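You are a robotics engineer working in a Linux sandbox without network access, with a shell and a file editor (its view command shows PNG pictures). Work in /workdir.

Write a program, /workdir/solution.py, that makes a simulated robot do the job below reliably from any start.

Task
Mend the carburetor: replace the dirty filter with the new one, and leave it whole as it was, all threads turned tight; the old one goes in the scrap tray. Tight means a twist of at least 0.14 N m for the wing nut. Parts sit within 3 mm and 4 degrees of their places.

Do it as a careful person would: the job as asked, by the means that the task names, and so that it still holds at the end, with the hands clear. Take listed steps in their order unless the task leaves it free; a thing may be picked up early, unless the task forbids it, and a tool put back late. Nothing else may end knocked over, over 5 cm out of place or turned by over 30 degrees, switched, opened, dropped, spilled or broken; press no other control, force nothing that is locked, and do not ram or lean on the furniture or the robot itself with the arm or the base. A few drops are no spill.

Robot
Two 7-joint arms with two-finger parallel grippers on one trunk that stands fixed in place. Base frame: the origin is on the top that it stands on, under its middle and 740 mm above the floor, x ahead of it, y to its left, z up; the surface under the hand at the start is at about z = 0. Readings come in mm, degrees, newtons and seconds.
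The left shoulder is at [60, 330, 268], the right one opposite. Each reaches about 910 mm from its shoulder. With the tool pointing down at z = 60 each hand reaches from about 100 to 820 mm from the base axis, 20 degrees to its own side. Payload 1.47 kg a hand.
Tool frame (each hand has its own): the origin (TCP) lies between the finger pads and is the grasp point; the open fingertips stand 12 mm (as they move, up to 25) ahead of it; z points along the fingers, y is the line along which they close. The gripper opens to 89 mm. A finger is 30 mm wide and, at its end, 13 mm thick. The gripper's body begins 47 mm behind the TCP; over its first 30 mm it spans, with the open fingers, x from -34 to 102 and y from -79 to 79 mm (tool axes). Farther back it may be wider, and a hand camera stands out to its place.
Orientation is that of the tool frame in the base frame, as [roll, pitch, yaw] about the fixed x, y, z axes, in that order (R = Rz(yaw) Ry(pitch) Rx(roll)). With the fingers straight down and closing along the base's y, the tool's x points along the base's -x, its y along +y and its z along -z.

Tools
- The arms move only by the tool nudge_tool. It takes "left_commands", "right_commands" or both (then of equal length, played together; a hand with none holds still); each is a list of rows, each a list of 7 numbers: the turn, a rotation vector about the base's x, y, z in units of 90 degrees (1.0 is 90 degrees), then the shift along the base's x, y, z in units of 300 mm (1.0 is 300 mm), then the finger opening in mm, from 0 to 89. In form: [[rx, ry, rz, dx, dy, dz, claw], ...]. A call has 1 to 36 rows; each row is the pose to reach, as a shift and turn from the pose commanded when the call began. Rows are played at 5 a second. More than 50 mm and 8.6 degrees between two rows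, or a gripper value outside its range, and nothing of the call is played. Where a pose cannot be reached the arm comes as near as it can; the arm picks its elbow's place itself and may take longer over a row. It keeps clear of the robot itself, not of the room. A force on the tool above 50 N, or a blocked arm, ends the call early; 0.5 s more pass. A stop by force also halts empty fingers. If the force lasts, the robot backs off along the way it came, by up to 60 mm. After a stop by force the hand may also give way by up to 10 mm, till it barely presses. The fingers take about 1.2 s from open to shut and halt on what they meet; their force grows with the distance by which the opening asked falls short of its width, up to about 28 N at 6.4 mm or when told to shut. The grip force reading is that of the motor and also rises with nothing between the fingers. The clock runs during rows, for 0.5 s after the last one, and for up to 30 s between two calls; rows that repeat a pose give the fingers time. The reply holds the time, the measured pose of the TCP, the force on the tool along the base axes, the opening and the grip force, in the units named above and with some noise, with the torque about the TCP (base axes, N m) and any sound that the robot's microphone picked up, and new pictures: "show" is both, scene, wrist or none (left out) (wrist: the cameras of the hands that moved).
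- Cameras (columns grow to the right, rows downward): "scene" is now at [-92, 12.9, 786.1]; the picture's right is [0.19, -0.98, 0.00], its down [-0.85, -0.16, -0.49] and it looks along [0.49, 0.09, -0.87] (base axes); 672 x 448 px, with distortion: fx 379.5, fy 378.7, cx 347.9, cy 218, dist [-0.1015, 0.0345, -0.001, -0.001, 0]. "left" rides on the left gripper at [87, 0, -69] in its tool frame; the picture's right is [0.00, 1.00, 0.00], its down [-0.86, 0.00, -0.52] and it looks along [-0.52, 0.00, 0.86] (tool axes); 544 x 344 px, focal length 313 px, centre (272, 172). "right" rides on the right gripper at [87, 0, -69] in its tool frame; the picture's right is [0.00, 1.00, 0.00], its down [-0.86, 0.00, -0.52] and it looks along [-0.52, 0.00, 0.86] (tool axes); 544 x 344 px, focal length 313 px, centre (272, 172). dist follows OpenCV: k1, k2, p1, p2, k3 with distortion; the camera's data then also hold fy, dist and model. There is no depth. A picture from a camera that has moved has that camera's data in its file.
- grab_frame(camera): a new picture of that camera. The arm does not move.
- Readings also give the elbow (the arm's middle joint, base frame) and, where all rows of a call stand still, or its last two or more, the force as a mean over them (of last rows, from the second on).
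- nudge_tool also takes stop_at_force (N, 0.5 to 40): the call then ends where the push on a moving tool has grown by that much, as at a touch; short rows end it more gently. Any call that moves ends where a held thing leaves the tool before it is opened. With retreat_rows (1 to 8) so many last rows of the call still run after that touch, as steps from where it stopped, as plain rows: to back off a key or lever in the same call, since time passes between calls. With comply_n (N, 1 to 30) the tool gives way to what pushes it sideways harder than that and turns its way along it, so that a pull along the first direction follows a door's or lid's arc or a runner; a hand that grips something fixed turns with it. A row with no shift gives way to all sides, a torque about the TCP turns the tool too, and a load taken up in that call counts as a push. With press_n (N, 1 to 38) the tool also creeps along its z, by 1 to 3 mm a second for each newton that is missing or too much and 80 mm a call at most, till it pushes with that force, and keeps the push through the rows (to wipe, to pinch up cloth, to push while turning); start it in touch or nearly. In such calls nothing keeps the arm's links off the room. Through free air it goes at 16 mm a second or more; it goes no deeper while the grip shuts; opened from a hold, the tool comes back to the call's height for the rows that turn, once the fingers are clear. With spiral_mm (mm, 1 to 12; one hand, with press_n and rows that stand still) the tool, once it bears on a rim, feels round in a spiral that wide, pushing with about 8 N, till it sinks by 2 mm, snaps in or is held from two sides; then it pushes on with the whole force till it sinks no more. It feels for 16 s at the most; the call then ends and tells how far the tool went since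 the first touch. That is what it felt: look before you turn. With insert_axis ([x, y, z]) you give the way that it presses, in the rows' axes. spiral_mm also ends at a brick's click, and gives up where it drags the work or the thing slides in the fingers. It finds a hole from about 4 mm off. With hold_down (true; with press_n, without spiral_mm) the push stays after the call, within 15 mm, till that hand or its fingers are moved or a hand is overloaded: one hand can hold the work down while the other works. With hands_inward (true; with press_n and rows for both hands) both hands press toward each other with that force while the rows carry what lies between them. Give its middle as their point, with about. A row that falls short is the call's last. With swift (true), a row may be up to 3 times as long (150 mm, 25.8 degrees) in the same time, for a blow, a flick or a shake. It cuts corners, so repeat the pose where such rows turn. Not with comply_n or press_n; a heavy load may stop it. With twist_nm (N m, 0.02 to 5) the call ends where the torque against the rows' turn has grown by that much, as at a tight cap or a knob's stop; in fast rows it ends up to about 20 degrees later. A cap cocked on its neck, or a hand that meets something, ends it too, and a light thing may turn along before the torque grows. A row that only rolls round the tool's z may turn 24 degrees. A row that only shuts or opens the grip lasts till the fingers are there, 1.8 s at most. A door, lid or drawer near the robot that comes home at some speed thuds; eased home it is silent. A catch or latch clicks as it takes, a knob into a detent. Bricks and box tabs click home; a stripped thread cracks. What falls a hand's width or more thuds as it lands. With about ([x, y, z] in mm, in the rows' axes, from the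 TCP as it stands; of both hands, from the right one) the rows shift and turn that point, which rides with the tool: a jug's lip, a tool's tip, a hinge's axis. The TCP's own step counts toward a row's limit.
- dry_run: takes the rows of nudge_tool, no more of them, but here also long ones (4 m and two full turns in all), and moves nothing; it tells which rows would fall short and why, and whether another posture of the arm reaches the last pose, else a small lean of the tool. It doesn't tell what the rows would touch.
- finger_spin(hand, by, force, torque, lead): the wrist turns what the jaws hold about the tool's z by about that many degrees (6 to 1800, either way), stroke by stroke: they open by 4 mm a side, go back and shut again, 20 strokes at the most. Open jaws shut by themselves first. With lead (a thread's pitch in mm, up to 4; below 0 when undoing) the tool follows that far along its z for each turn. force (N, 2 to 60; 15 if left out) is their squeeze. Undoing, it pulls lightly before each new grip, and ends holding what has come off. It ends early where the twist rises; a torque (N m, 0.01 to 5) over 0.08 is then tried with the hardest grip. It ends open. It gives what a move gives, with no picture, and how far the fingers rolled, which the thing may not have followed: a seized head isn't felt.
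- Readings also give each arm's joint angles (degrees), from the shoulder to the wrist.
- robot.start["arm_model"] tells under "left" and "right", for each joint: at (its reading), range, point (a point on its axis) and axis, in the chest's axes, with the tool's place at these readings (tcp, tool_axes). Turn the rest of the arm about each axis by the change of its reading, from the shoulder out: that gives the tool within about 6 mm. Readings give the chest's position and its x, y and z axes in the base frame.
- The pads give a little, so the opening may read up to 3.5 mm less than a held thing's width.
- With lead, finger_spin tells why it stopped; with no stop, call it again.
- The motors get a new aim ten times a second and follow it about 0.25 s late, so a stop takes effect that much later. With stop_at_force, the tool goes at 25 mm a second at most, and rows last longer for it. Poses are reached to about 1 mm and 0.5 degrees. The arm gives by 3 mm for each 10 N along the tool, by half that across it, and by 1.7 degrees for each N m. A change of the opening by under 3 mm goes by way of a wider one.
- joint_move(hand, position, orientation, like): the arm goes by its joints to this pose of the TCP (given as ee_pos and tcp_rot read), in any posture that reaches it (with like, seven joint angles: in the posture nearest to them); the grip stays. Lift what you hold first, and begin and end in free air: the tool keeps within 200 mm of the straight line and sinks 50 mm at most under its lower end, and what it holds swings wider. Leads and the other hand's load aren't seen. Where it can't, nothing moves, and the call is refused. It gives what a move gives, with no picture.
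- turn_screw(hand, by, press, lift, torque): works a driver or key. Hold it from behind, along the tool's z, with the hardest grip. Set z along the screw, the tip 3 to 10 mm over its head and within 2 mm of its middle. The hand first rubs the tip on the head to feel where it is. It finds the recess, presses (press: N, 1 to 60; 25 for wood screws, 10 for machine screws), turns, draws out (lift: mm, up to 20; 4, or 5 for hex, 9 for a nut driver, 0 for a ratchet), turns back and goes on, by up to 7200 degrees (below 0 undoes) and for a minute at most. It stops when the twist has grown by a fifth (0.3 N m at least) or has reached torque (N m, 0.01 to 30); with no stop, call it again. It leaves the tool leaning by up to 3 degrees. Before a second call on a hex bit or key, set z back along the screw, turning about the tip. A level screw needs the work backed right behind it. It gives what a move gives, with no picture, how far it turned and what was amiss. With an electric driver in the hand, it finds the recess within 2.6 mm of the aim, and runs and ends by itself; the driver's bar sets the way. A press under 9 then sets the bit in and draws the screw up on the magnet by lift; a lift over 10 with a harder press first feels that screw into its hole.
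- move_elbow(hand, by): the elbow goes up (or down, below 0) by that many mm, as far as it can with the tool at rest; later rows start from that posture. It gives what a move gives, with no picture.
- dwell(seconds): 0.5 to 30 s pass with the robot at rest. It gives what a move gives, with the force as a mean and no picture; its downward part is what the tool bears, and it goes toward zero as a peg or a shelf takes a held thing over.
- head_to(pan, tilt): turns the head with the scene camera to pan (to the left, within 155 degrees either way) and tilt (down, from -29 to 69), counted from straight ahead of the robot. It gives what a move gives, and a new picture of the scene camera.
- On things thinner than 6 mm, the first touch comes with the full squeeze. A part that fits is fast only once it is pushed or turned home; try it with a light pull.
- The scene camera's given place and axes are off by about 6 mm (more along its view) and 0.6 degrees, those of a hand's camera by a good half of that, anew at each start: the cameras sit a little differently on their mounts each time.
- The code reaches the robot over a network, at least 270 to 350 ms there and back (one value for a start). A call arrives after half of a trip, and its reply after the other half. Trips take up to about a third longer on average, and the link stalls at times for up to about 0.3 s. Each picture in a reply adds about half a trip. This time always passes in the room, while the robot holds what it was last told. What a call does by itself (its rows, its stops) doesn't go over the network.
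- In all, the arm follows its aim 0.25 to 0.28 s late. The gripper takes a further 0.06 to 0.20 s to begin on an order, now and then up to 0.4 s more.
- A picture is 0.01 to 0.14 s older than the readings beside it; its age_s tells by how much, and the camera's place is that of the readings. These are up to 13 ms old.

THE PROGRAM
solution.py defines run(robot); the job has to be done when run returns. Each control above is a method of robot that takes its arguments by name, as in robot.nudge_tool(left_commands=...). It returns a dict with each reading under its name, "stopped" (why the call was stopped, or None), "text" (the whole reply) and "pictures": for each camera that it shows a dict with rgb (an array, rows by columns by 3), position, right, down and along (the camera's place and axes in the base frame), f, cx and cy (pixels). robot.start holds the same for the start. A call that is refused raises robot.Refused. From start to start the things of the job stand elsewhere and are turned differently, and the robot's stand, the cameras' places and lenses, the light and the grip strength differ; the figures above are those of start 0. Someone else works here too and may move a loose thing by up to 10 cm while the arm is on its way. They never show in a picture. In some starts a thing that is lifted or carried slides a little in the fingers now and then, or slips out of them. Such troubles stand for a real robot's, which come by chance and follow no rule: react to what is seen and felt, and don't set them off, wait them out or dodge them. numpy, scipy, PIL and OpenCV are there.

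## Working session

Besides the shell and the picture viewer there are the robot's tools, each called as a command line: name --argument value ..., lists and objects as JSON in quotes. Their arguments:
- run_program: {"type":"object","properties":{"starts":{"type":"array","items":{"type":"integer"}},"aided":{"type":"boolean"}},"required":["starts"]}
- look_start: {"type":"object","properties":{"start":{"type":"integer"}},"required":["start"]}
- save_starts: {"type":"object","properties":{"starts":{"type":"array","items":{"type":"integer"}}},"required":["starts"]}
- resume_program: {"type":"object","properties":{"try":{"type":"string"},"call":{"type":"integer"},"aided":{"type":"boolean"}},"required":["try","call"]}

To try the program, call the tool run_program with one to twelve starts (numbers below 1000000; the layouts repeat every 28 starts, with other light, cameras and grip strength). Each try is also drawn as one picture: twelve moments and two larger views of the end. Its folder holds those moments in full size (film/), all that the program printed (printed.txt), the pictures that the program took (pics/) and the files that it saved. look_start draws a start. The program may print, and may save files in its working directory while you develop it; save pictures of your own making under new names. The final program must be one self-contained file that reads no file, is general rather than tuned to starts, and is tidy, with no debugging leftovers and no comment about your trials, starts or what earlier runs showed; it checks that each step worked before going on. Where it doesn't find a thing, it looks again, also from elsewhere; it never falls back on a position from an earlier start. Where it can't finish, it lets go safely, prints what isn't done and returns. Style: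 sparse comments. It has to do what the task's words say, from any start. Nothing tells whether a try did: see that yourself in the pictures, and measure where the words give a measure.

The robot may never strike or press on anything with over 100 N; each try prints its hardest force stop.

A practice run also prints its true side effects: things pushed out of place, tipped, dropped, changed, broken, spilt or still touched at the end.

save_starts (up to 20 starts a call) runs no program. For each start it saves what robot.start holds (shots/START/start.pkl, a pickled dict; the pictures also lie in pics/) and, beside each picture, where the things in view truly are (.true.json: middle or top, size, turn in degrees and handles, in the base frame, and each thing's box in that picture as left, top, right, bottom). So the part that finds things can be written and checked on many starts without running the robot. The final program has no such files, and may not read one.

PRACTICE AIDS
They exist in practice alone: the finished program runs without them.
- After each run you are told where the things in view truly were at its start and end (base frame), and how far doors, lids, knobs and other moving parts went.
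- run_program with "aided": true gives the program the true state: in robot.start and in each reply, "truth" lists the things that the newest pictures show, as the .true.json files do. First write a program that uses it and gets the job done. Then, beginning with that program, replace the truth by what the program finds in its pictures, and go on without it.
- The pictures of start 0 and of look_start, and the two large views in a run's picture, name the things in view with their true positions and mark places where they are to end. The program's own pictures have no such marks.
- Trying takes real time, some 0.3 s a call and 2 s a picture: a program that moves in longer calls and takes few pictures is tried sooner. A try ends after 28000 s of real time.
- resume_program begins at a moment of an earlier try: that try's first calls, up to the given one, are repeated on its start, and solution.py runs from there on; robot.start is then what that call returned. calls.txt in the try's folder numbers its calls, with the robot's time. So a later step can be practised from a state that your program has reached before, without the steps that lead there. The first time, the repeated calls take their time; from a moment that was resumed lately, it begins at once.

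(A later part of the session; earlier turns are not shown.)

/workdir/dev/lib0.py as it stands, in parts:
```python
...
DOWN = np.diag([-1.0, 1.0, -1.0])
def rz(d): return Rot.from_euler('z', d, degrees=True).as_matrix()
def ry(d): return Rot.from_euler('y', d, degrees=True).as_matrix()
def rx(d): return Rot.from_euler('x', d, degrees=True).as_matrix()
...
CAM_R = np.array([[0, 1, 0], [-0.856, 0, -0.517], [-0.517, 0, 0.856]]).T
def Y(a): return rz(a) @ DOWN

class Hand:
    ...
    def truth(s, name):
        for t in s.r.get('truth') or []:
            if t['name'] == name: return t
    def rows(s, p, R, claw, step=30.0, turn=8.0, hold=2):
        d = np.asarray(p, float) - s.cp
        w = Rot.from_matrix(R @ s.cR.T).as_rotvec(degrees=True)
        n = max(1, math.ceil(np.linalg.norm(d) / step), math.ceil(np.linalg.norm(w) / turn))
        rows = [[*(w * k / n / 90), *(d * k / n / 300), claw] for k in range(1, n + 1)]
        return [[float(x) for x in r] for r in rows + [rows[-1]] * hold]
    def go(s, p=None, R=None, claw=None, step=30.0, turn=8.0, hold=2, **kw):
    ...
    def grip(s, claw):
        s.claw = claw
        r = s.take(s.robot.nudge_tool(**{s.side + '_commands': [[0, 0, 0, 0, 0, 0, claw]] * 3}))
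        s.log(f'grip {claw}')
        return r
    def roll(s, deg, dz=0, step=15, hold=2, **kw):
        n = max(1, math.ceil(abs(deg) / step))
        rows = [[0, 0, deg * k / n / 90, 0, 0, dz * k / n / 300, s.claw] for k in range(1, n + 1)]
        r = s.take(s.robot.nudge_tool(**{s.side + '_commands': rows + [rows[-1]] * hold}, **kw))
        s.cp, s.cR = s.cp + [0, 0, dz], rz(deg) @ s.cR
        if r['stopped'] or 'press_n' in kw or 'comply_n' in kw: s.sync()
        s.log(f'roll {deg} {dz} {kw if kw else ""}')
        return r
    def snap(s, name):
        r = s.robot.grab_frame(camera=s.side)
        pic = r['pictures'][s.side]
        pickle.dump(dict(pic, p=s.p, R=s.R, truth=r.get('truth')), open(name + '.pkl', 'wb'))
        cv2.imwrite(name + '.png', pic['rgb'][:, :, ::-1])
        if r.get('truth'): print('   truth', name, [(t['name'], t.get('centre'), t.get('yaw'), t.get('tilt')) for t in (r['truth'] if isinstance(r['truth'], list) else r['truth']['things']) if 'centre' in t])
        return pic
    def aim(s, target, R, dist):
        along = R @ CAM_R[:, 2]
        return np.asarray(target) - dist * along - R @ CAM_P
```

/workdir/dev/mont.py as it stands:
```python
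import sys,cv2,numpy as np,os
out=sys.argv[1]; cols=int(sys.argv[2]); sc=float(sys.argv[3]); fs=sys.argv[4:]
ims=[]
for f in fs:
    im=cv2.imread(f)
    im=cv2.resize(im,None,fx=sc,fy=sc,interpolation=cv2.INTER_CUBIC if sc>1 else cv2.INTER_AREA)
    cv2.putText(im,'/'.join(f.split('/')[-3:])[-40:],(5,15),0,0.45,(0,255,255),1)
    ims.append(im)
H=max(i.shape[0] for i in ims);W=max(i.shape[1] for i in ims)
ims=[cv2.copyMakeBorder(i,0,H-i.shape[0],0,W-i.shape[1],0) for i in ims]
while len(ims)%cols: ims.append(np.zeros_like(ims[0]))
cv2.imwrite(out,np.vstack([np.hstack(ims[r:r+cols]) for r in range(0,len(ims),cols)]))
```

```bash
cd /workdir; cut -c1-200 runs/008_start1/printed.txt | grep -v "fall short\|in reach"| sed 's/stop None//' | head -24;  D=runs/008_start1; python3 dev/mont.py dev/v.png 3 1.15 $D/d[0-8].png
```

```text
r go [420.0, -130.0, 270.0]  -> [418.8, -128.5, 268.6] [-179.9, 0.1, 89.9] w 15.7 27.5 F [0.1, -0.24, -0.24] M [0.0, 0.01, -0.01] j7 -62.2  t 211.8
r go [420.0, -130.0, 40.0]  -> [419.5, -127.5, 41.0] [-179.9, 0.0, 89.9] w 15.7 28.3 F [0.22, 0.29, -0.74] M [-0.02, 0.04, -0.02] j7 -58.3  t 214.6
   truth d0 [('new filter', [249.0, -228.0, 25.0], -10.0, 0), ('air cleaner top', [300.0, 30.0, 159.0], 90.0, 0), ('wing nut', [420.0, -127.0, 25.0], -106.0, 0), ('dirty filter', [300.0, 30.0, 123.0],
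r go [420.0, -130.0, 20.0] {'stop_at_force': 3} -> [421.6, -129.2, 25.8] [-179.9, 0.0, 89.9] w 15.7 27.6 F [-0.4, -0.6, 0.9] M [0.02, -0.02, -0.01] j7 -58.0 stop stopped in row 9 (right hand): the for
     >> stopped in row 9 (right hand): the force on the tool changed by as much as was asked; the commanded pose now lies on the row's line, as far along as the tool got
r grip 40 -> [421.6, -129.2, 25.8] [-179.9, 0.0, 89.9] w 39.7 0.0 F [0.09, 0.18, 0.07] M [-0.03, 0.03, -0.04] j7 -58.0  t 219.6
   truth d1 [('new filter', [249.0, -228.0, 25.0], -10.0, 0), ('air cleaner top', [300.0, 30.0, 159.0], 90.0, 0), ('wing nut', [422.0, -129.0, 10.0], -106.0, 0), ('dirty filter', [300.0, 30.0, 123.0],
r go [420.0, -130.0, 80.0]  -> [420.7, -129.1, 80.2] [179.9, 0.0, 90.3] w 39.7 0.1 F [-0.05, 0.15, 0.48] M [0.02, 0.02, -0.01] j7 -60.4  t 221.8
   truth d2 [('new filter', [249.0, -228.0, 25.0], -10.0, 0), ('air cleaner top', [300.0, 30.0, 159.0], 90.0, 0), ('wing nut', [422.0, -129.0, 10.0], -106.0, 0), ('dirty filter', [300.0, 30.0, 123.0],
r go [420.0, -130.0, 260.0]  -> [420.0, -130.4, 258.5] [179.9, 0.0, 90.3] w 69.5 0.0 F [-0.23, -0.21, -0.03] M [-0.01, -0.01, -0.01] j7 -63.1  t 224.7
r go [300.0, 30.0, 260.0]  -> [300.1, 31.1, 260.2] [179.9, 0.1, -179.9] w 69.5 0.0 F [-0.12, -0.12, -0.26] M [0.0, -0.02, -0.02] j7 -126.0  t 228.4
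r go [300.0, 30.0, 183.0]  -> [299.3, 29.4, 183.4] [179.9, 0.1, -179.9] w 69.5 0.0 F [0.26, 0.28, -0.47] M [-0.01, -0.05, -0.03] j7 -125.0  t 230.2
   truth d3 [('new filter', [249.0, -228.0, 25.0], -10.0, 0), ('air cleaner top', [300.0, 30.0, 159.0], 90.0, 0), ('wing nut', [422.0, -129.0, 10.0], -106.0, 0), ('dirty filter', [300.0, 30.0, 123.0],
r grip 0 -> [299.3, 29.5, 183.6] [179.9, 0.1, -179.9] w 43.4 27.7 F [-0.17, -0.04, 0.34] M [-0.25, 0.03, -0.02] j7 -125.0  t 232.8
   truth d4 [('new filter', [249.0, -228.0, 25.0], -10.0, 0), ('air cleaner top', [300.0, 29.0, 159.0], 90.0, 0), ('wing nut', [422.0, -129.0, 10.0], -106.0, 0), ('dirty filter', [300.0, 30.0, 123.0],
r go [300.0, 30.0, 200.0]  -> [300.2, 30.1, 199.8] [179.9, 0.1, -179.9] w 43.4 27.5 F [-0.06, -0.05, -2.04] M [0.0, -0.02, 0.03] j7 -125.3  t 235.6
r go [300.0, 30.0, 260.0]  -> [300.5, 30.4, 259.5] [179.9, 0.1, -179.9] w 43.4 28.2 F [-0.33, -0.36, -1.97] M [-0.01, -0.03, 0.0] j7 -126.0  t 238.0
   truth d5 [('new filter', [249.0, -228.0, 25.0], -10.0, 0), ('air cleaner top', [301.0, 30.0, 234.0], 90.0, 0), ('wing nut', [422.0, -129.0, 10.0], -106.0, 0), ('dirty filter', [300.0, 30.0, 123.0],
r go [300.0, -30.0, 400.0]  -> [301.3, -30.4, 400.9] [179.9, 0.1, -179.9] w 43.4 28.2 F [-0.32, -0.23, -2.08] M [-0.01, -0.01, -0.01] j7 -132.3  t 241.0
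r go [330.0, -250.0, 400.0]  -> [330.0, -249.9, 399.2] [179.9, 0.1, -179.9] w 43.4 27.5 F [0.0, -0.54, -2.04] M [0.0, -0.02, -0.01] j7 -157.3  t 246.9
l go [300.0, 30.0, 300.0]  -> [301.6, 31.0, 300.5] [-180.0, 0.0, 180.0] w 88.6 0.2 F [0.0, -0.48, 0.13] M [0.02, -0.02, 0.03] j7 -122.4  t 250.7
   truth d6 [('new filter', [249.0, -228.0, 25.0], -10.0, 0), ('air cleaner top', [331.0, -250.0, 374.0], 90.0, 0), ('wing nut', [422.0, -129.0, 10.0], -106.0, 0), ('dirty filter', [300.0, 30.0, 123.0
l go [300.0, 30.0, 230.0]  -> [301.2, 32.9, 230.2] [-180.0, 0.0, 180.0] w 88.6 0.2 F [0.27, -0.06, -0.47] M [0.01, -0.01, 0.03] j7 -122.9  t 253.1
   truth d7 [('new filter', [249.0, -228.0, 25.0], -10.0, 0), ('air cleaner top', [331.0, -250.0, 374.0], 90.0, 0), ('wing nut', [422.0, -129.0, 10.0], -106.0, 0), ('dirty filter', [300.0, 30.0, 123.0
```

View /workdir/dev/v.png

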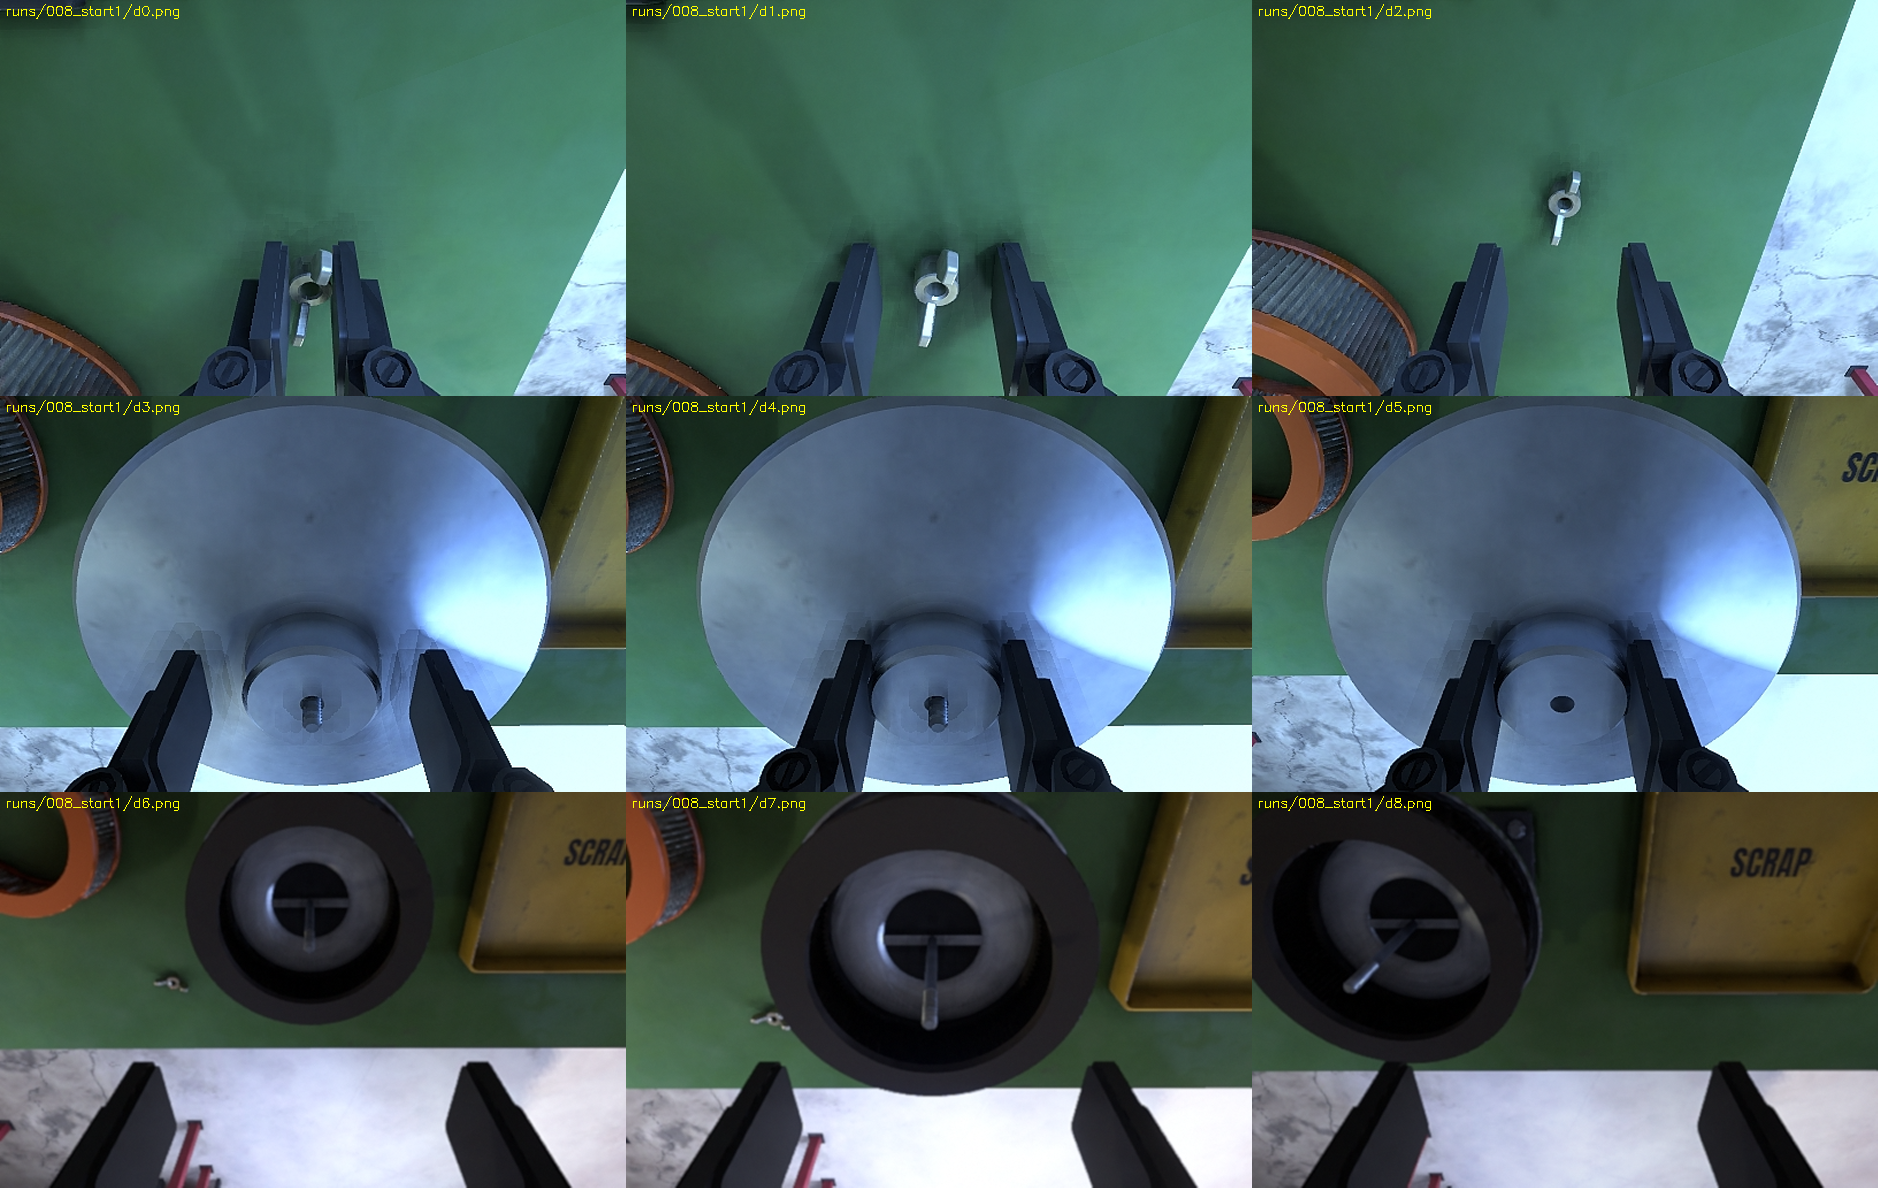

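```bash
cd /workdir; cat dev/lib0.py > solution.py; cat >> solution.py <<'EOF'

def run(robot):
    L, h = Hand(robot, 'left'), Hand(robot, 'right')
    L.go([300, 98.5, 220], Y(0), claw=50)
    L.go([300, 98.5, 146]); L.snap('e0')
    L.grip(0); L.snap('e1')
    L.go([300, 98.5, 160], step=4)
    L.go([300, 98.5, 255], step=15); L.snap('e2')
    L.go([280, 378.5, 255])
    L.go([280, 378.5, 70]); L.snap('e3')
    L.go([280, 378.5, 40], step=3, stop_at_force=4)
    L.grip(38)
    L.go(L.cp + [0, 0, 200])
    L.go([300, 30, 260], claw=89); L.snap('e4')
    L.go([300, 30, 210]); L.snap('e5')
    R = rz(90) @ ry(70) @ DOWN
    print(R @ CAM_R[:, 2])
    R = rz(90) @ ry(100) @ DOWN
    p = L.aim([330, -100, 370], R, 300)
    L.go([300, 200, 400]); L.go(p, R)
    h.go([330, -130, 370], rx(75) @ Y(0))
    L.snap('e6')
    h.go([330, -250, 400], Y(0))
    p = L.aim([300, 30, 100], R, 230)
    print(robot.dry_run(left_commands=L.rows(p, R, 89))['text'])
    L.go(p + [0, 0, 100], R); L.go(p, R); L.snap('e7')
EOF
```

```text
(no output)
```

```bash
cd /workdir; tail -3 runs/008_start1/calls.txt; head -2 runs/008_start1/calls.txt
```

```text
136 253.4 s grab_frame
137 255.7 s nudge_tool
138 256.0 s grab_frame
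1 2.4 s nudge_tool
2 6.0 s nudge_tool
```

resume_program --try "008_start1" --call 138 --aided true

```text
start 1: the program ran to its end; ended at 308 s after 27 calls; force stops 0; side effects: air lid is still touched; picture: runs/009_start1/film.png
truly, at the start (base frame, mm): new filter middle [249.0, -228.0, 25.0], turned -10.0 degrees; air cleaner top middle [300.0, 30.0, 159.0], turned 90.0 degrees; wing nut middle [300.0, 30.0, 184.0], turned 90.0 degrees; dirty filter middle [300.0, 30.0, 123.0], turned 90.0 degrees; air scrap top [280.0, 310.0, 4.0], turned 90.0 degrees
truly, at the end (base frame, mm): new filter middle [249.0, -228.0, 25.0], turned -10.0 degrees; air cleaner top middle [330.0, -251.0, 370.0], turned 90.0 degrees; wing nut middle [422.0, -129.0, 10.0], turned -106.0 degrees; dirty filter middle [282.0, 307.0, 29.0], turned 89.0 degrees; air scrap top [280.0, 310.0, 4.0], turned 90.0 degrees; scrap tray middle [280.0, 310.0, 18.0], turned 90.0 degrees
 -228.0, 25.0], -10.0, 0), ('air cleaner top', [330.0, -250.0, 374.0], 90.0, 0), ('wing nut', [422.0, -129.0, 10.0], -106.0, 0), ('dirty filter', [279.0, 309.0, 29.0], 90.0, 0), ('scrap tray', [280.0, 310.0, 18.0], 90.0, 0)]
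[-1.39344640e-16 -6.27552469e-01 -7.78590328e-01]
l go [300.0, 200.0, 400.0]  -> [298.3, 199.6, 399.5] [179.2, 0.1, -179.6] w 88.3 0.0 F [-0.11, 0.0, 0.04] M [0.02, -0.01, -0.01] j7 -130.1 stop None t 290.8
     >> hardest press of base, trunk or arm so far: 50 N
     >> stops so far: 1
l go [330.0, 96.8, 404.5]  -> [329.9, 97.2, 404.0] [-0.8, -79.9, 90.8] w 88.3 0.2 F [0.06, 0.25, 0.05] M [0.01, -0.01, -0.04] j7 -121.2 stop None t 295.3
     >> hardest press of base, trunk or arm so far: 50 N
     >> stops so far: 1
r go [330.0, -130.0, 370.0]  -> [330.7, -131.0, 370.5] [105.1, 0.1, -179.9] w 43.2 27.4 F [0.42, 0.67, -2.25] M [-0.03, 0.01, 0.01] j7 -171.7 stop None t 298.5
     >> hardest press of base, trunk or arm so far: 50 N
     >> stops so far: 1
   truth e6 [('new filter', [249.0, -228.0, 25.0], -10.0, 0), ('air cleaner top', [331.0, -107.0, 364.0], 90.0, 75), ('wing nut', [422.0, -129.0, 10.0], -106.0, 0), ('dirty filter', [279.0, 309.0, 29.0], 90.0, 0)]
r go [330.0, -250.0, 400.0]  -> [329.8, -251.1, 401.3] [179.9, -0.1, -180.0] w 43.2 27.6 F [-0.18, -0.24, -1.87] M [-0.03, -0.03, -0.05] j7 -145.4 stop None t 302.3
     >> hardest press of base, trunk or arm so far: 50 N
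     >> stops so far: 1
every row is in reach
l go [300.0, 161.5, 209.2]  -> [300.5, 160.9, 210.5] [-0.9, -79.9, 90.9] w 88.3 0.1 F [-0.06, 0.2, -0.12] M [0.01, 0.0, 0.01] j7 -145.4 stop None t 305.3
     >> hardest press of base, trunk or arm so far: 50 N
     >> stops so far: 1
l go [300.0, 161.5, 109.2]  -> [299.9, 160.8, 169.6] [-8.2, -79.4, 97.2] w 88.3 0.1 F [0.3, -0.2, -0.4] M [0.0, 0.01, 0.0] j7 -151.0 stop stopped in row 4 (left hand): the arm was blocked (hand on something outside); the commanded pose is now the measured one t 307.6
     >> the left wrist leant on something, up to 100 N
     >> hardest press of base, trunk or arm so far: 94 N
     >> stops so far: 2
     >> stopped in row 4 (left hand): the arm was blocked (hand on something outside); the commanded pose is now the measured one
   truth e7 [('new filter', [249.0, -228.0, 25.0], -10.0, 0), ('air cleaner top', [330.0, -251.0, 370.0], 90.0, 0), ('wing nut', [422.0, -129.0, 10.0], -106.0, 0), ('dirty filter', [282.0, 307.0, 29.0], 89.0, 0), ('scrap tray', [280.0, 310.0, 18.0], 90.0, 0)]
```

```bash
cd /workdir; cut -c1-260 runs/009_start1/printed.txt | grep -v "fall short\|in reach\|so far"| sed 's/stop None//' | head -24;  D=runs/009_start1; python3 dev/mont.py dev/v.png 3 1.15 $D/e[0-8].png $D/film/11*
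```

```text
l go [300.0, 98.5, 220.0]  -> [299.2, 99.8, 221.0] [-180.0, 0.0, 180.0] w 49.8 0.1 F [0.23, -0.61, -0.17] M [0.02, 0.01, -0.01] j7 -124.7  t 257.4
l go [300.0, 98.5, 146.0]  -> [299.2, 99.9, 146.5] [-180.0, 0.0, 180.0] w 49.8 0.0 F [0.28, -0.43, -0.28] M [-0.01, 0.02, -0.02] j7 -125.7  t 259.2
   truth e0 [('new filter', [249.0, -228.0, 25.0], -10.0, 0), ('air cleaner top', [330.0, -250.0, 374.0], 90.0, 0), ('wing nut', [422.0, -129.0, 10.0], -106.0, 0), ('dirty filter', [300.0, 30.0, 123.0], 90.0, 0), ('scrap tray', [280.0, 310.0, 18.0], 90.0, 0)]
l grip 0 -> [299.3, 99.9, 146.7] [-180.0, 0.0, 180.0] w 20.7 28.2 F [0.31, 0.2, 0.26] M [-0.04, -0.19, 0.05] j7 -125.6  t 262.0
   truth e1 [('new filter', [249.0, -228.0, 25.0], -10.0, 0), ('air cleaner top', [330.0, -250.0, 374.0], 90.0, 0), ('wing nut', [422.0, -129.0, 10.0], -106.0, 0), ('dirty filter', [299.0, 31.0, 123.0], 89.0, 0), ('scrap tray', [280.0, 310.0, 18.0], 90.0, 0)]
l go [300.0, 98.5, 160.0]  -> [300.1, 98.1, 160.2] [179.8, 0.0, 180.0] w 20.6 28.0 F [0.3, 0.1, -1.69] M [0.13, 0.03, 0.01] j7 -125.4  t 264.6
l go [300.0, 98.5, 255.0]  -> [300.6, 97.5, 255.4] [179.8, 0.0, 180.0] w 20.6 28.3 F [-0.24, 0.06, -1.1] M [0.11, 0.03, -0.01] j7 -124.4  t 267.2
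   truth e2 [('new filter', [249.0, -228.0, 25.0], -10.0, 0), ('air cleaner top', [330.0, -250.0, 374.0], 90.0, 0), ('wing nut', [422.0, -129.0, 10.0], -106.0, 0), ('dirty filter', [300.0, 29.0, 231.0], 90.0, 0), ('scrap tray', [280.0, 310.0, 18.0], 90.0, 0)]
l go [280.0, 378.5, 255.0]  -> [280.3, 376.9, 254.7] [180.0, 0.0, 179.9] w 20.6 27.6 F [-0.08, 0.5, -1.47] M [0.13, 0.01, 0.03] j7 -150.5  t 271.0
l go [280.0, 378.5, 70.0]  -> [280.3, 376.4, 70.4] [180.0, 0.0, 179.9] w 20.8 28.0 F [0.56, 0.19, -1.83] M [0.12, 0.04, -0.04] j7 -147.4  t 273.7
     >> the left upper arm leant on something, up to 9 N
   truth e3 [('new filter', [249.0, -228.0, 25.0], -10.0, 0), ('air cleaner top', [330.0, -250.0, 374.0], 90.0, 0), ('wing nut', [422.0, -129.0, 10.0], -106.0, 0), ('dirty filter', [280.0, 308.0, 47.0], 89.0, 0), ('scrap tray', [280.0, 310.0, 18.0], 90.0, 0), 
l go [280.0, 378.5, 40.0] {'stop_at_force': 4} -> [279.6, 377.3, 53.2] [180.0, 0.0, 179.9] w 20.8 27.7 F [-1.2, -0.3, 1.1] M [0.11, 0.01, -0.03] j7 -146.6 stop stopped in row 8 (left hand): the force on the tool changed by as much as was asked; the commanded p
     >> stopped in row 8 (left hand): the force on the tool changed by as much as was asked; the commanded pose now lies on the row's line, as far along as the tool got
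l grip 38 -> [278.8, 377.5, 52.8] [180.0, 0.0, 179.9] w 38.2 0.1 F [-0.08, -0.24, 0.03] M [-0.01, -0.02, 0.0] j7 -146.7  t 278.5
l go [279.6, 377.3, 253.2]  -> [277.8, 378.7, 163.9] [179.3, 0.1, -179.6] w 38.2 0.1 F [-0.9, 0.3, -0.2] M [0.03, -0.02, 0.01] j7 -152.0 stop stopped in row 6 (left hand): the arm was blocked (upper arm on something outside); the commanded pose is now the meas
     >> the left upper arm leant on something, up to 51 N
     >> stopped in row 6 (left hand): the arm was blocked (upper arm on something outside); the commanded pose is now the measured one
l go [300.0, 30.0, 260.0]  -> [301.1, 27.7, 258.3] [179.2, 0.0, -179.6] w 88.3 0.0 F [-0.12, -0.37, 0.0] M [0.01, -0.01, 0.01] j7 -121.0  t 285.1
   truth e4 [('new filter', [249.0, -228.0, 25.0], -10.0, 0), ('air cleaner top', [330.0, -250.0, 374.0], 90.0, 0), ('wing nut', [422.0, -129.0, 10.0], -106.0, 0), ('dirty filter', [279.0, 309.0, 29.0], 90.0, 0), ('scrap tray', [280.0, 310.0, 18.0], 90.0, 0)]
l go [300.0, 30.0, 210.0]  -> [300.1, 30.3, 210.8] [179.2, 0.1, -179.6] w 88.3 0.0 F [0.0, -0.32, -0.48] M [-0.02, 0.01, -0.03] j7 -121.4  t 287.2
   truth e5 [('new filter', [249.0, -228.0, 25.0], -10.0, 0), ('air cleaner top', [330.0, -250.0, 374.0], 90.0, 0), ('wing nut', [422.0, -129.0, 10.0], -106.0, 0), ('dirty filter', [279.0, 309.0, 29.0], 90.0, 0), ('scrap tray', [280.0, 310.0, 18.0], 90.0, 0)]
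[-1.39344640e-16 -6.27552469e-01 -7.78590328e-01]
l go [300.0, 200.0, 400.0]  -> [298.3, 199.6, 399.5] [179.2, 0.1, -179.6] w 88.3 0.0 F [-0.11, 0.0, 0.04] M [0.02, -0.01, -0.01] j7 -130.1  t 290.8
```

View /workdir/dev/v.png

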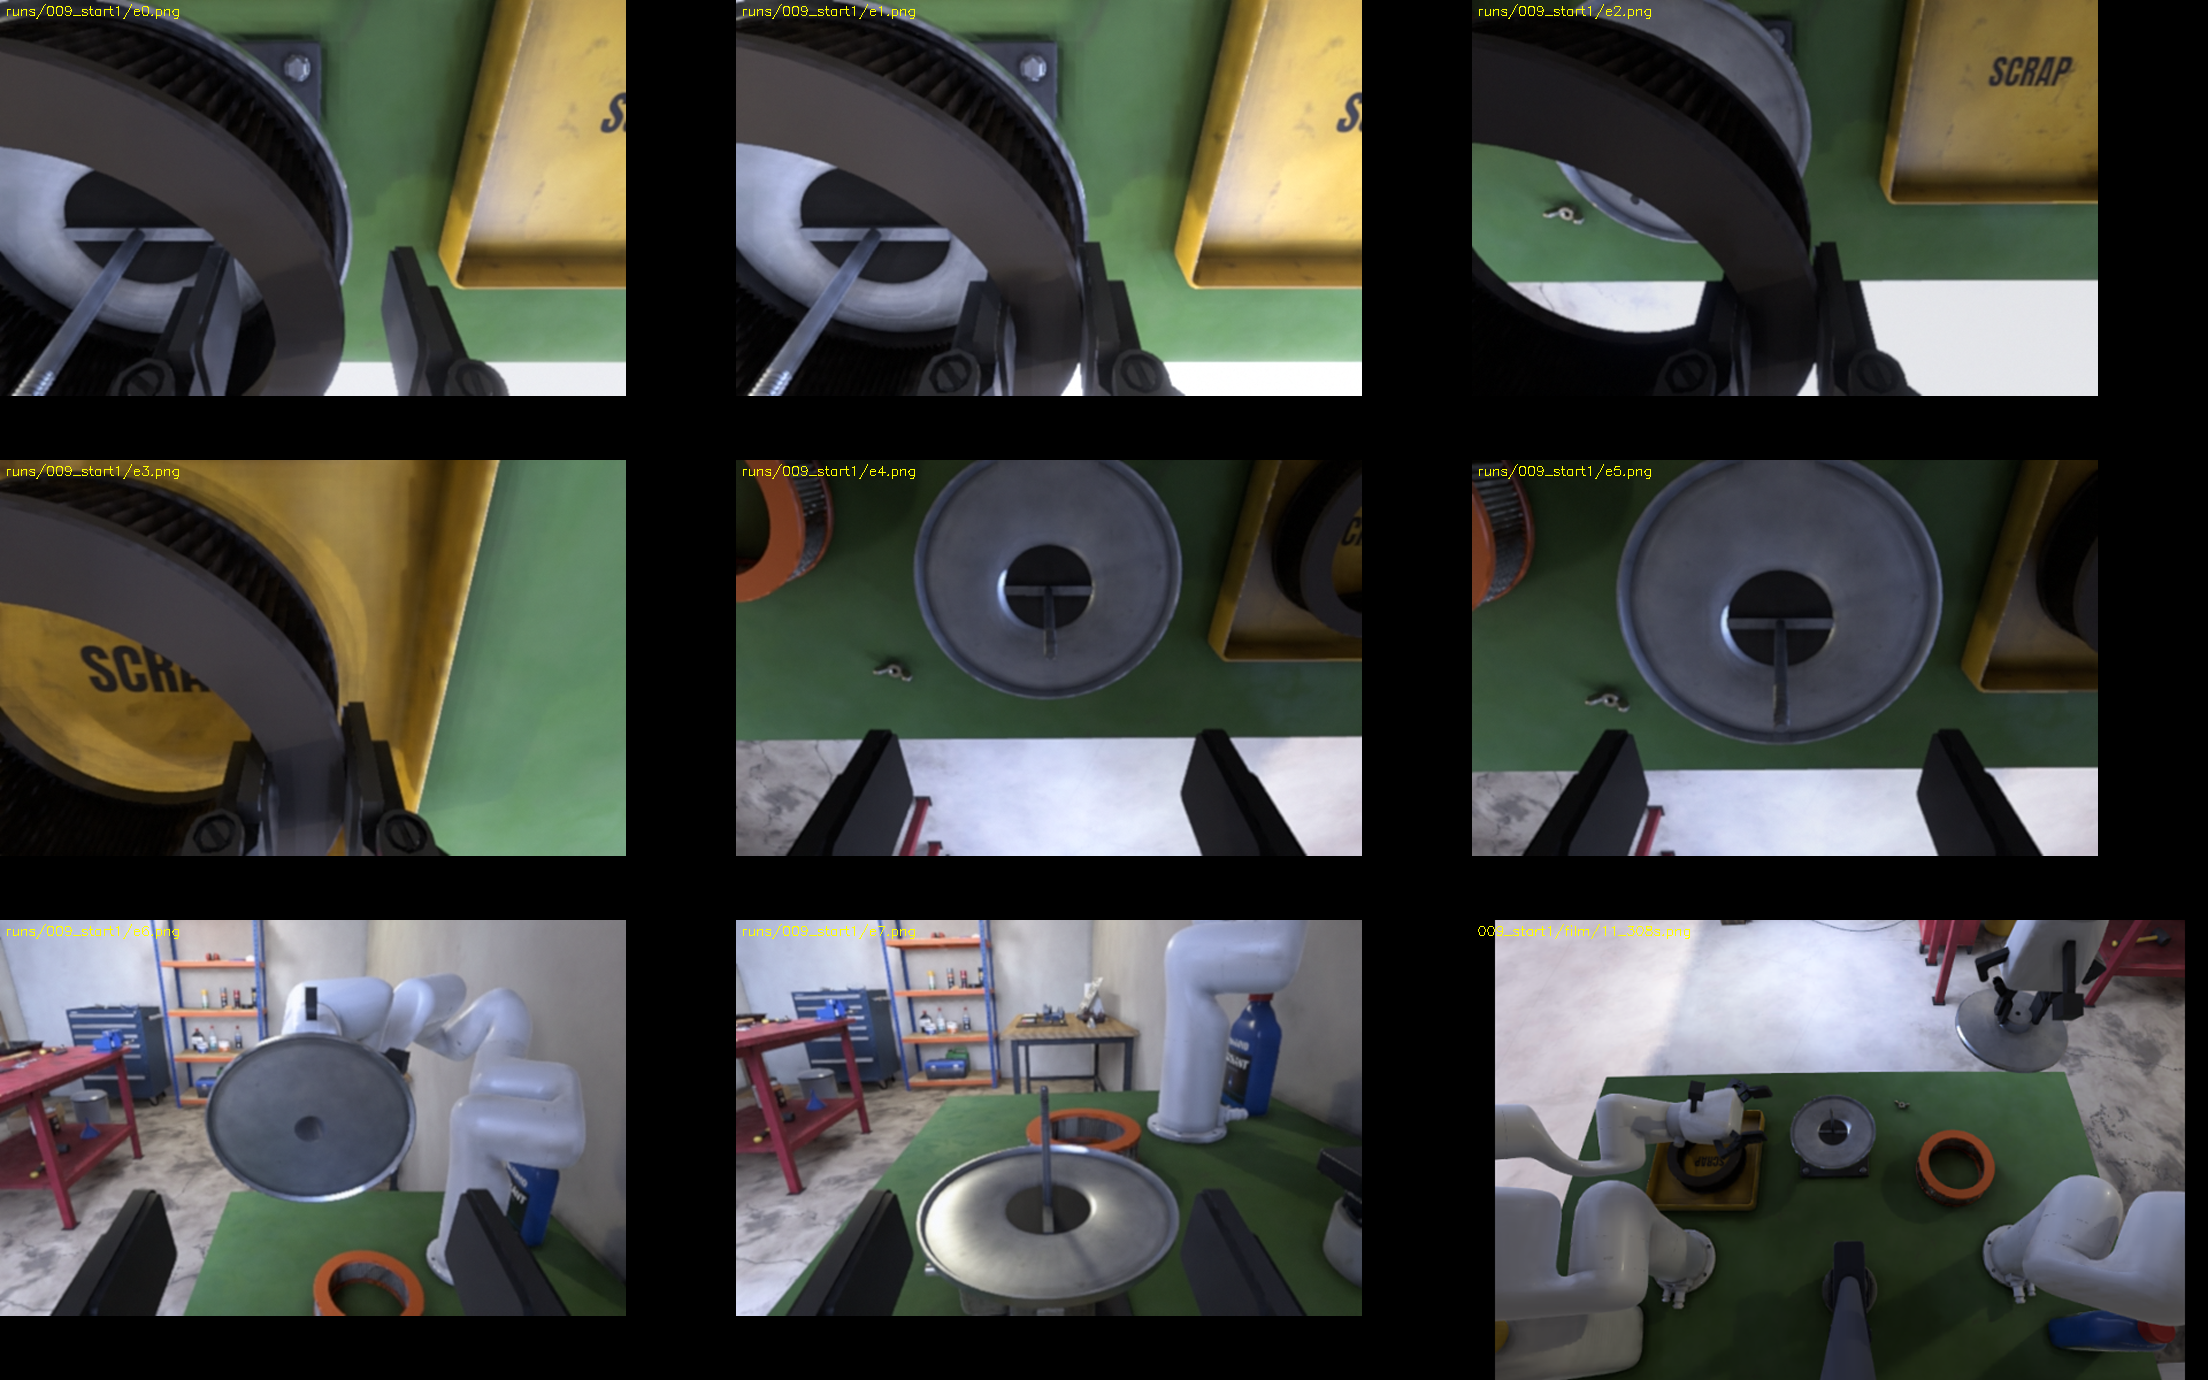

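```bash
cd /workdir; sed -n 148,153p runs/009_start1/calls.txt; cat dev/lib0.py > solution.py; cat >> solution.py <<'EOF'

def run(robot):
    print(robot.start['text'])
    for k, (pan, tilt) in enumerate([(90, 35), (130, 35), (-90, 35), (-130, 35), (0, 69)]):
        r = robot.head_to(pan=pan, tilt=tilt)
        pic = r['pictures']['scene']
        pickle.dump(pic, open(f'f{k}.pkl', 'wb'))
        cv2.imwrite(f'f{k}.png', pic['rgb'][:, :, ::-1])
        print([(t['name'], t.get('centre'), t.get('size')) for t in r['truth']])
EOF
```

```text
148 273.7 s nudge_tool
149 274.0 s grab_frame
150 276.6 s nudge_tool
151 278.5 s nudge_tool
152 281.2 s nudge_tool
153 285.1 s nudge_tool
```

resume_program --try "009_start1" --call 152 --aided true

```text
start 1: the program ran to its end; ended at 291 s after 5 calls; force stops 0; side effects: air lid is still touched; pressed on wally- with the arm or base; picture: runs/010_start1/film.png
truly, at the start (base frame, mm): new filter middle [249.0, -228.0, 25.0], turned -10.0 degrees; air cleaner top middle [300.0, 30.0, 159.0], turned 90.0 degrees; wing nut middle [300.0, 30.0, 184.0], turned 90.0 degrees; dirty filter middle [300.0, 30.0, 123.0], turned 90.0 degrees; air scrap top [280.0, 310.0, 4.0], turned 90.0 degrees
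truly, at the end (base frame, mm): new filter middle [249.0, -228.0, 25.0], turned -10.0 degrees; air cleaner top middle [331.0, -251.0, 374.0], turned 90.0 degrees; wing nut middle [422.0, -129.0, 10.0], turned -106.0 degrees; dirty filter middle [280.0, 308.0, 29.0], turned 90.0 degrees; air scrap top [280.0, 310.0, 4.0], turned 90.0 degrees; scrap tray middle [280.0, 310.0, 18.0], turned 90.0 degrees; degreaser jug middle [-90.0, 470.0, 135.0], turned 98.0 degrees
1, -70.1, -48.3, 166.0, -46.1, 79.9, -152.1]
left_elbow: [-123.2, 524.7, 399.6]
right_ee_pos: [329.6, -250.3, 399.2]
right_tcp_rot: [179.9, 0.0, -179.9]
right_force: [-0.6, -0.5, -3.5]
right_moment: [-0.02, 0.01, -0.01]
right_gripper_width: 43.0
right_gripper_force: 27.9
right_joint angles: [30.1, -36.3, -8.5, 120.2, -5.0, 95.7, -157.3]
right_elbow: [-49.6, -401.9, 534.6]
left joints allow a turn about the tool's z of: [50.0, -360.0]
the left upper arm leant on something, up to 47 N
chest position: [-0.0, 0.1, 267.9]
chest axes: [[1.0, 0.0, 0.0], [0.0, 1.0, 0.0], [0.0, 0.0, 1.0]]
head pan, tilt: [-0.8, 61.9]
hardest press of base, trunk or arm so far: 46 N
stops so far: 1
stopped in row 5 (left hand): the arm was blocked (upper arm on something outside); the commanded pose is now the measured one
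[('new filter', [249.0, -228.0, 25.0], [158.0, 158.0, 50.0]), ('air cleaner top', [330.0, -250.0, 374.0], [172.0, 172.0, 31.0]), ('dirty filter', [280.0, 308.0, 29.0], [158.0, 158.0, 50.0]), ('air scrap', None, [224.0, 224.0]), ('scrap tray', [280.0, 310.0, 18.0], [230.0, 230.0, 35.0]), ('degreaser jug', [-90.0, 470.0, 135.0], [170.0, 118.0, 270.0])]
[('new filter', [249.0, -228.0, 25.0], [158.0, 158.0, 50.0]), ('air cleaner top', [330.0, -251.0, 373.0], [172.0, 172.0, 31.0]), ('dirty filter', [280.0, 308.0, 29.0], [158.0, 158.0, 50.0]), ('air scrap', None, [224.0, 224.0]), ('scrap tray', [280.0, 310.0, 18.0], [230.0, 230.0, 35.0]), ('degreaser jug', [-90.0, 470.0, 135.0], [170.0, 118.0, 270.0])]
[('new filter', [249.0, -228.0, 25.0], [158.0, 158.0, 50.0]), ('air cleaner top', [330.0, -251.0, 372.0], [172.0, 172.0, 31.0]), ('dirty filter', [280.0, 308.0, 29.0], [158.0, 158.0, 50.0]), ('air scrap', None, [224.0, 224.0]), ('scrap tray', [280.0, 310.0, 18.0], [230.0, 230.0, 35.0])]
[('new filter', [249.0, -228.0, 25.0], [158.0, 158.0, 50.0]), ('air cleaner top', [330.0, -251.0, 371.0], [172.0, 172.0, 31.0]), ('dirty filter', [280.0, 308.0, 29.0], [158.0, 158.0, 50.0]), ('air scrap', None, [224.0, 224.0]), ('scrap tray', [280.0, 310.0, 18.0], [230.0, 230.0, 35.0])]
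[('new filter', [249.0, -228.0, 25.0], [158.0, 158.0, 50.0]), ('air cleaner top', [330.0, -251.0, 374.0], [172.0, 172.0, 31.0]), ('wing nut', [422.0, -129.0, 10.0], [38.0, 14.0, 19.0]), ('dirty filter', [280.0, 308.0, 29.0], [158.0, 158.0, 50.0]), ('air scrap', None, [224.0, 224.0]), ('scrap tray', [280.0, 310.0, 18.0], [230.0, 230.0, 35.0]), ('degreaser jug', [-90.0, 470.0, 135.0], [170.0, 118.0, 270.0])]
```

```bash
cd /workdir; head -9 runs/010_start1/printed.txt; D=runs/010_start1; python3 dev/mont.py dev/v.png 2 1 $D/f[0-3].png
```

```text
t: 279.9
left_ee_pos: [277.6, 380.0, 146.0]
left_tcp_rot: [179.4, 0.1, -179.7]
left_force: [-0.3, -0.2, 0.4]
left_moment: [-0.02, -0.01, -0.03]
left_gripper_width: 38.1
left_gripper_force: 0.0
left_joint angles: [38.1, -70.1, -48.3, 166.0, -46.1, 79.9, -152.1]
left_elbow: [-123.2, 524.7, 399.6]
```

View /workdir/dev/v.png

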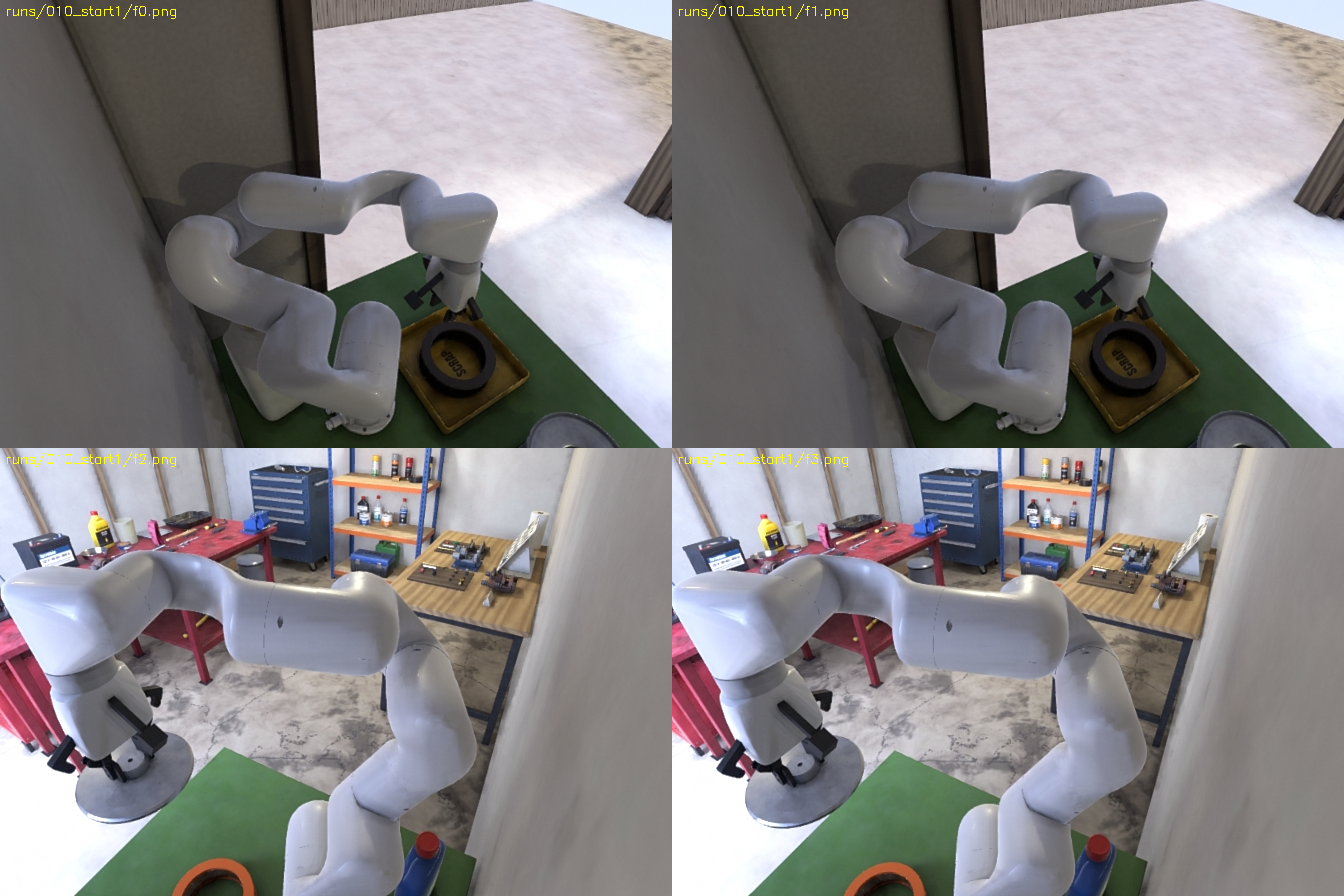

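```bash
cd /workdir; cat >> dev/lib0.py <<'EOF'
    def settle(s, p, tol=0.4):
        p = np.asarray(p, float)
        for k in range(12):
            e = p - s.p
            if np.hypot(*e[:2]) < tol: break
            n = [0.6 * e[0], 0.6 * e[1], 0]
            s.go(p + n, hold=0)
        return k
    def nut(s):
        t = s.truth('wing nut')
        print('      NUT', t['centre'], t['yaw'], t['tilt'], t['foot_top_z'])
EOF
cat dev/lib0.py > solution.py; cat >> solution.py <<'EOF'

def run(robot):
    L, h = Hand(robot, 'left'), Hand(robot, 'right')
    for off in (4, 3, 2, 1.5, 1, 0):
        print('=== offset', off)
        h.go([300 + off, 30, 214], Y(-90))
        h.settle([300 + off, 30, 214])
        h.go([300 + off, 30, 200], step=1, stop_at_force=4); h.nut()
        h.go(h.cp - [0, 0, 1]); h.nut()
        h.roll(-180, -0.6, step=12, twist_nm=0.15); h.nut()
        h.go(h.cp + [0, 0, 4], step=1, stop_at_force=5); h.nut()
        if h.r['stopped']:
            h.go(h.cp - [0, 0, 1.5])
            print('ENGAGED')
            h.roll(180, 0.6, step=12, twist_nm=0.15); h.nut()
            h.roll(90, 0.6, step=12, twist_nm=0.15); h.nut()
            h.go(h.cp + [0, 0, 4], step=1, stop_at_force=5); h.nut()
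            if h.r['stopped']: print('STILL'); break
        else:
            h.go([300 + off, 30, 216])
            h.roll(180, step=22)
EOF
```

```text
(no output)
```

resume_program --try "007_start1" --call 104 --aided true

```text
start 1: the program ran to its end; ended at 376 s after 89 calls; force stops 0; side effects: air nut is still touched; picture: runs/011_start1/film.png
truly, at the start (base frame, mm): new filter middle [249.0, -228.0, 25.0], turned -10.0 degrees; air cleaner top middle [300.0, 30.0, 159.0], turned 90.0 degrees; wing nut middle [300.0, 30.0, 184.0], turned 90.0 degrees; dirty filter middle [300.0, 30.0, 123.0], turned 90.0 degrees; air scrap top [280.0, 310.0, 4.0], turned 90.0 degrees
truly, at the end (base frame, mm): new filter middle [249.0, -228.0, 25.0], turned -10.0 degrees; air cleaner top middle [300.0, 30.0, 159.0], turned 90.0 degrees; wing nut middle [301.0, 30.0, 195.0], turned -1.0 degrees; dirty filter middle [300.0, 30.0, 123.0], turned 90.0 degrees; air scrap top [280.0, 310.0, 4.0], turned 90.0 degrees; scrap tray middle [280.0, 310.0, 18.0], turned 90.0 degrees
go [299.9, 29.4, 214.0]  -> [300.1, 31.0, 210.2] [179.9, -0.1, 90.0] w 14.5 27.9 F [-0.27, 7.12, -6.57] M [0.16, 0.03, -0.04] j7 -35.9 stop None t 355.2
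r go [300.0, 30.0, 200.0] {'stop_at_force': 4} -> [300.1, 31.0, 210.2] [179.9, -0.2, 89.8] w 14.5 27.9 F [-0.3, 2.3, -0.3] M [0.06, 0.04, -0.05] j7 -35.9 stop stopped in row 6 (right hand): the force on the tool changed by as much as was asked; the commanded pose now lies on the row's line, as far along as the tool got t 357.3
     >> stopped in row 6 (right hand): the force on the tool changed by as much as was asked; the commanded pose now lies on the row's line, as far along as the tool got
      NUT [300.0, 30.0, 191.0] -91.0 0 [182.0, 201.0]
r go [300.1, 31.0, 209.2]  -> [300.1, 31.0, 210.2] [179.9, -0.1, 89.8] w 14.5 27.8 F [-1.52, 4.74, -0.62] M [0.12, 0.01, 0.01] j7 -35.8 stop None t 358.7
      NUT [300.0, 30.0, 191.0] -91.0 0 [182.0, 201.0]
r roll -180 -0.6 {'twist_nm': 0.15} -> [300.3, 28.8, 209.4] [179.5, 0.0, -90.4] w 14.5 28.1 F [-3.33, -3.5, 3.85] M [-0.06, 0.03, 0.04] j7 142.6 stop None t 363.0
      NUT [300.0, 30.0, 191.0] 90.0 0 [181.0, 200.0]
r go [300.1, 31.0, 212.6] {'stop_at_force': 5} -> [300.3, 28.8, 209.4] [179.5, 0.0, -90.3] w 14.5 28.2 F [-3.0, 0.4, 1.6] M [-0.06, 0.07, -0.04] j7 142.4 stop stopped in row 4 (right hand): the force on the tool changed by as much as was asked; the commanded pose now lies on the row's line, as far along as the tool got t 364.7
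     >> stopped in row 4 (right hand): the force on the tool changed by as much as was asked; the commanded pose now lies on the row's line, as far along as the tool got
      NUT [300.0, 30.0, 191.0] 90.0 0 [181.0, 200.0]
r go [300.3, 28.8, 207.9]  -> [300.3, 28.8, 209.4] [179.5, 0.1, -90.3] w 14.5 28.3 F [-3.63, -0.75, 2.9] M [-0.04, 0.07, 0.0] j7 142.4 stop None t 366.2
ENGAGED
r roll 180 0.6 {'twist_nm': 0.15} -> [300.3, 30.7, 210.2] [179.9, -0.1, 90.1] w 14.5 28.0 F [-2.79, 1.56, 2.26] M [0.02, 0.08, 0.02] j7 -36.2 stop None t 370.4
      NUT [300.0, 30.0, 191.0] -90.0 0 [182.0, 201.0]
r roll 90 0.6 {'twist_nm': 0.15} -> [300.2, 29.4, 209.7] [179.7, -0.1, 179.7] w 14.5 28.3 F [-0.47, 1.01, 0.31] M [0.02, 0.02, 0.02] j7 -125.7 stop None t 373.3
      NUT [300.0, 30.0, 192.0] -1.0 0 [182.0, 201.0]
r go [300.3, 28.8, 213.1] {'stop_at_force': 5} -> [301.0, 29.7, 212.6] [179.7, -0.1, 179.7] w 14.5 28.0 F [0.12, -0.14, -0.15] M [0.0, 0.01, -0.02] j7 -125.8 stop None t 375.4
      NUT [301.0, 30.0, 195.0] -1.0 0 [185.0, 204.0]
```

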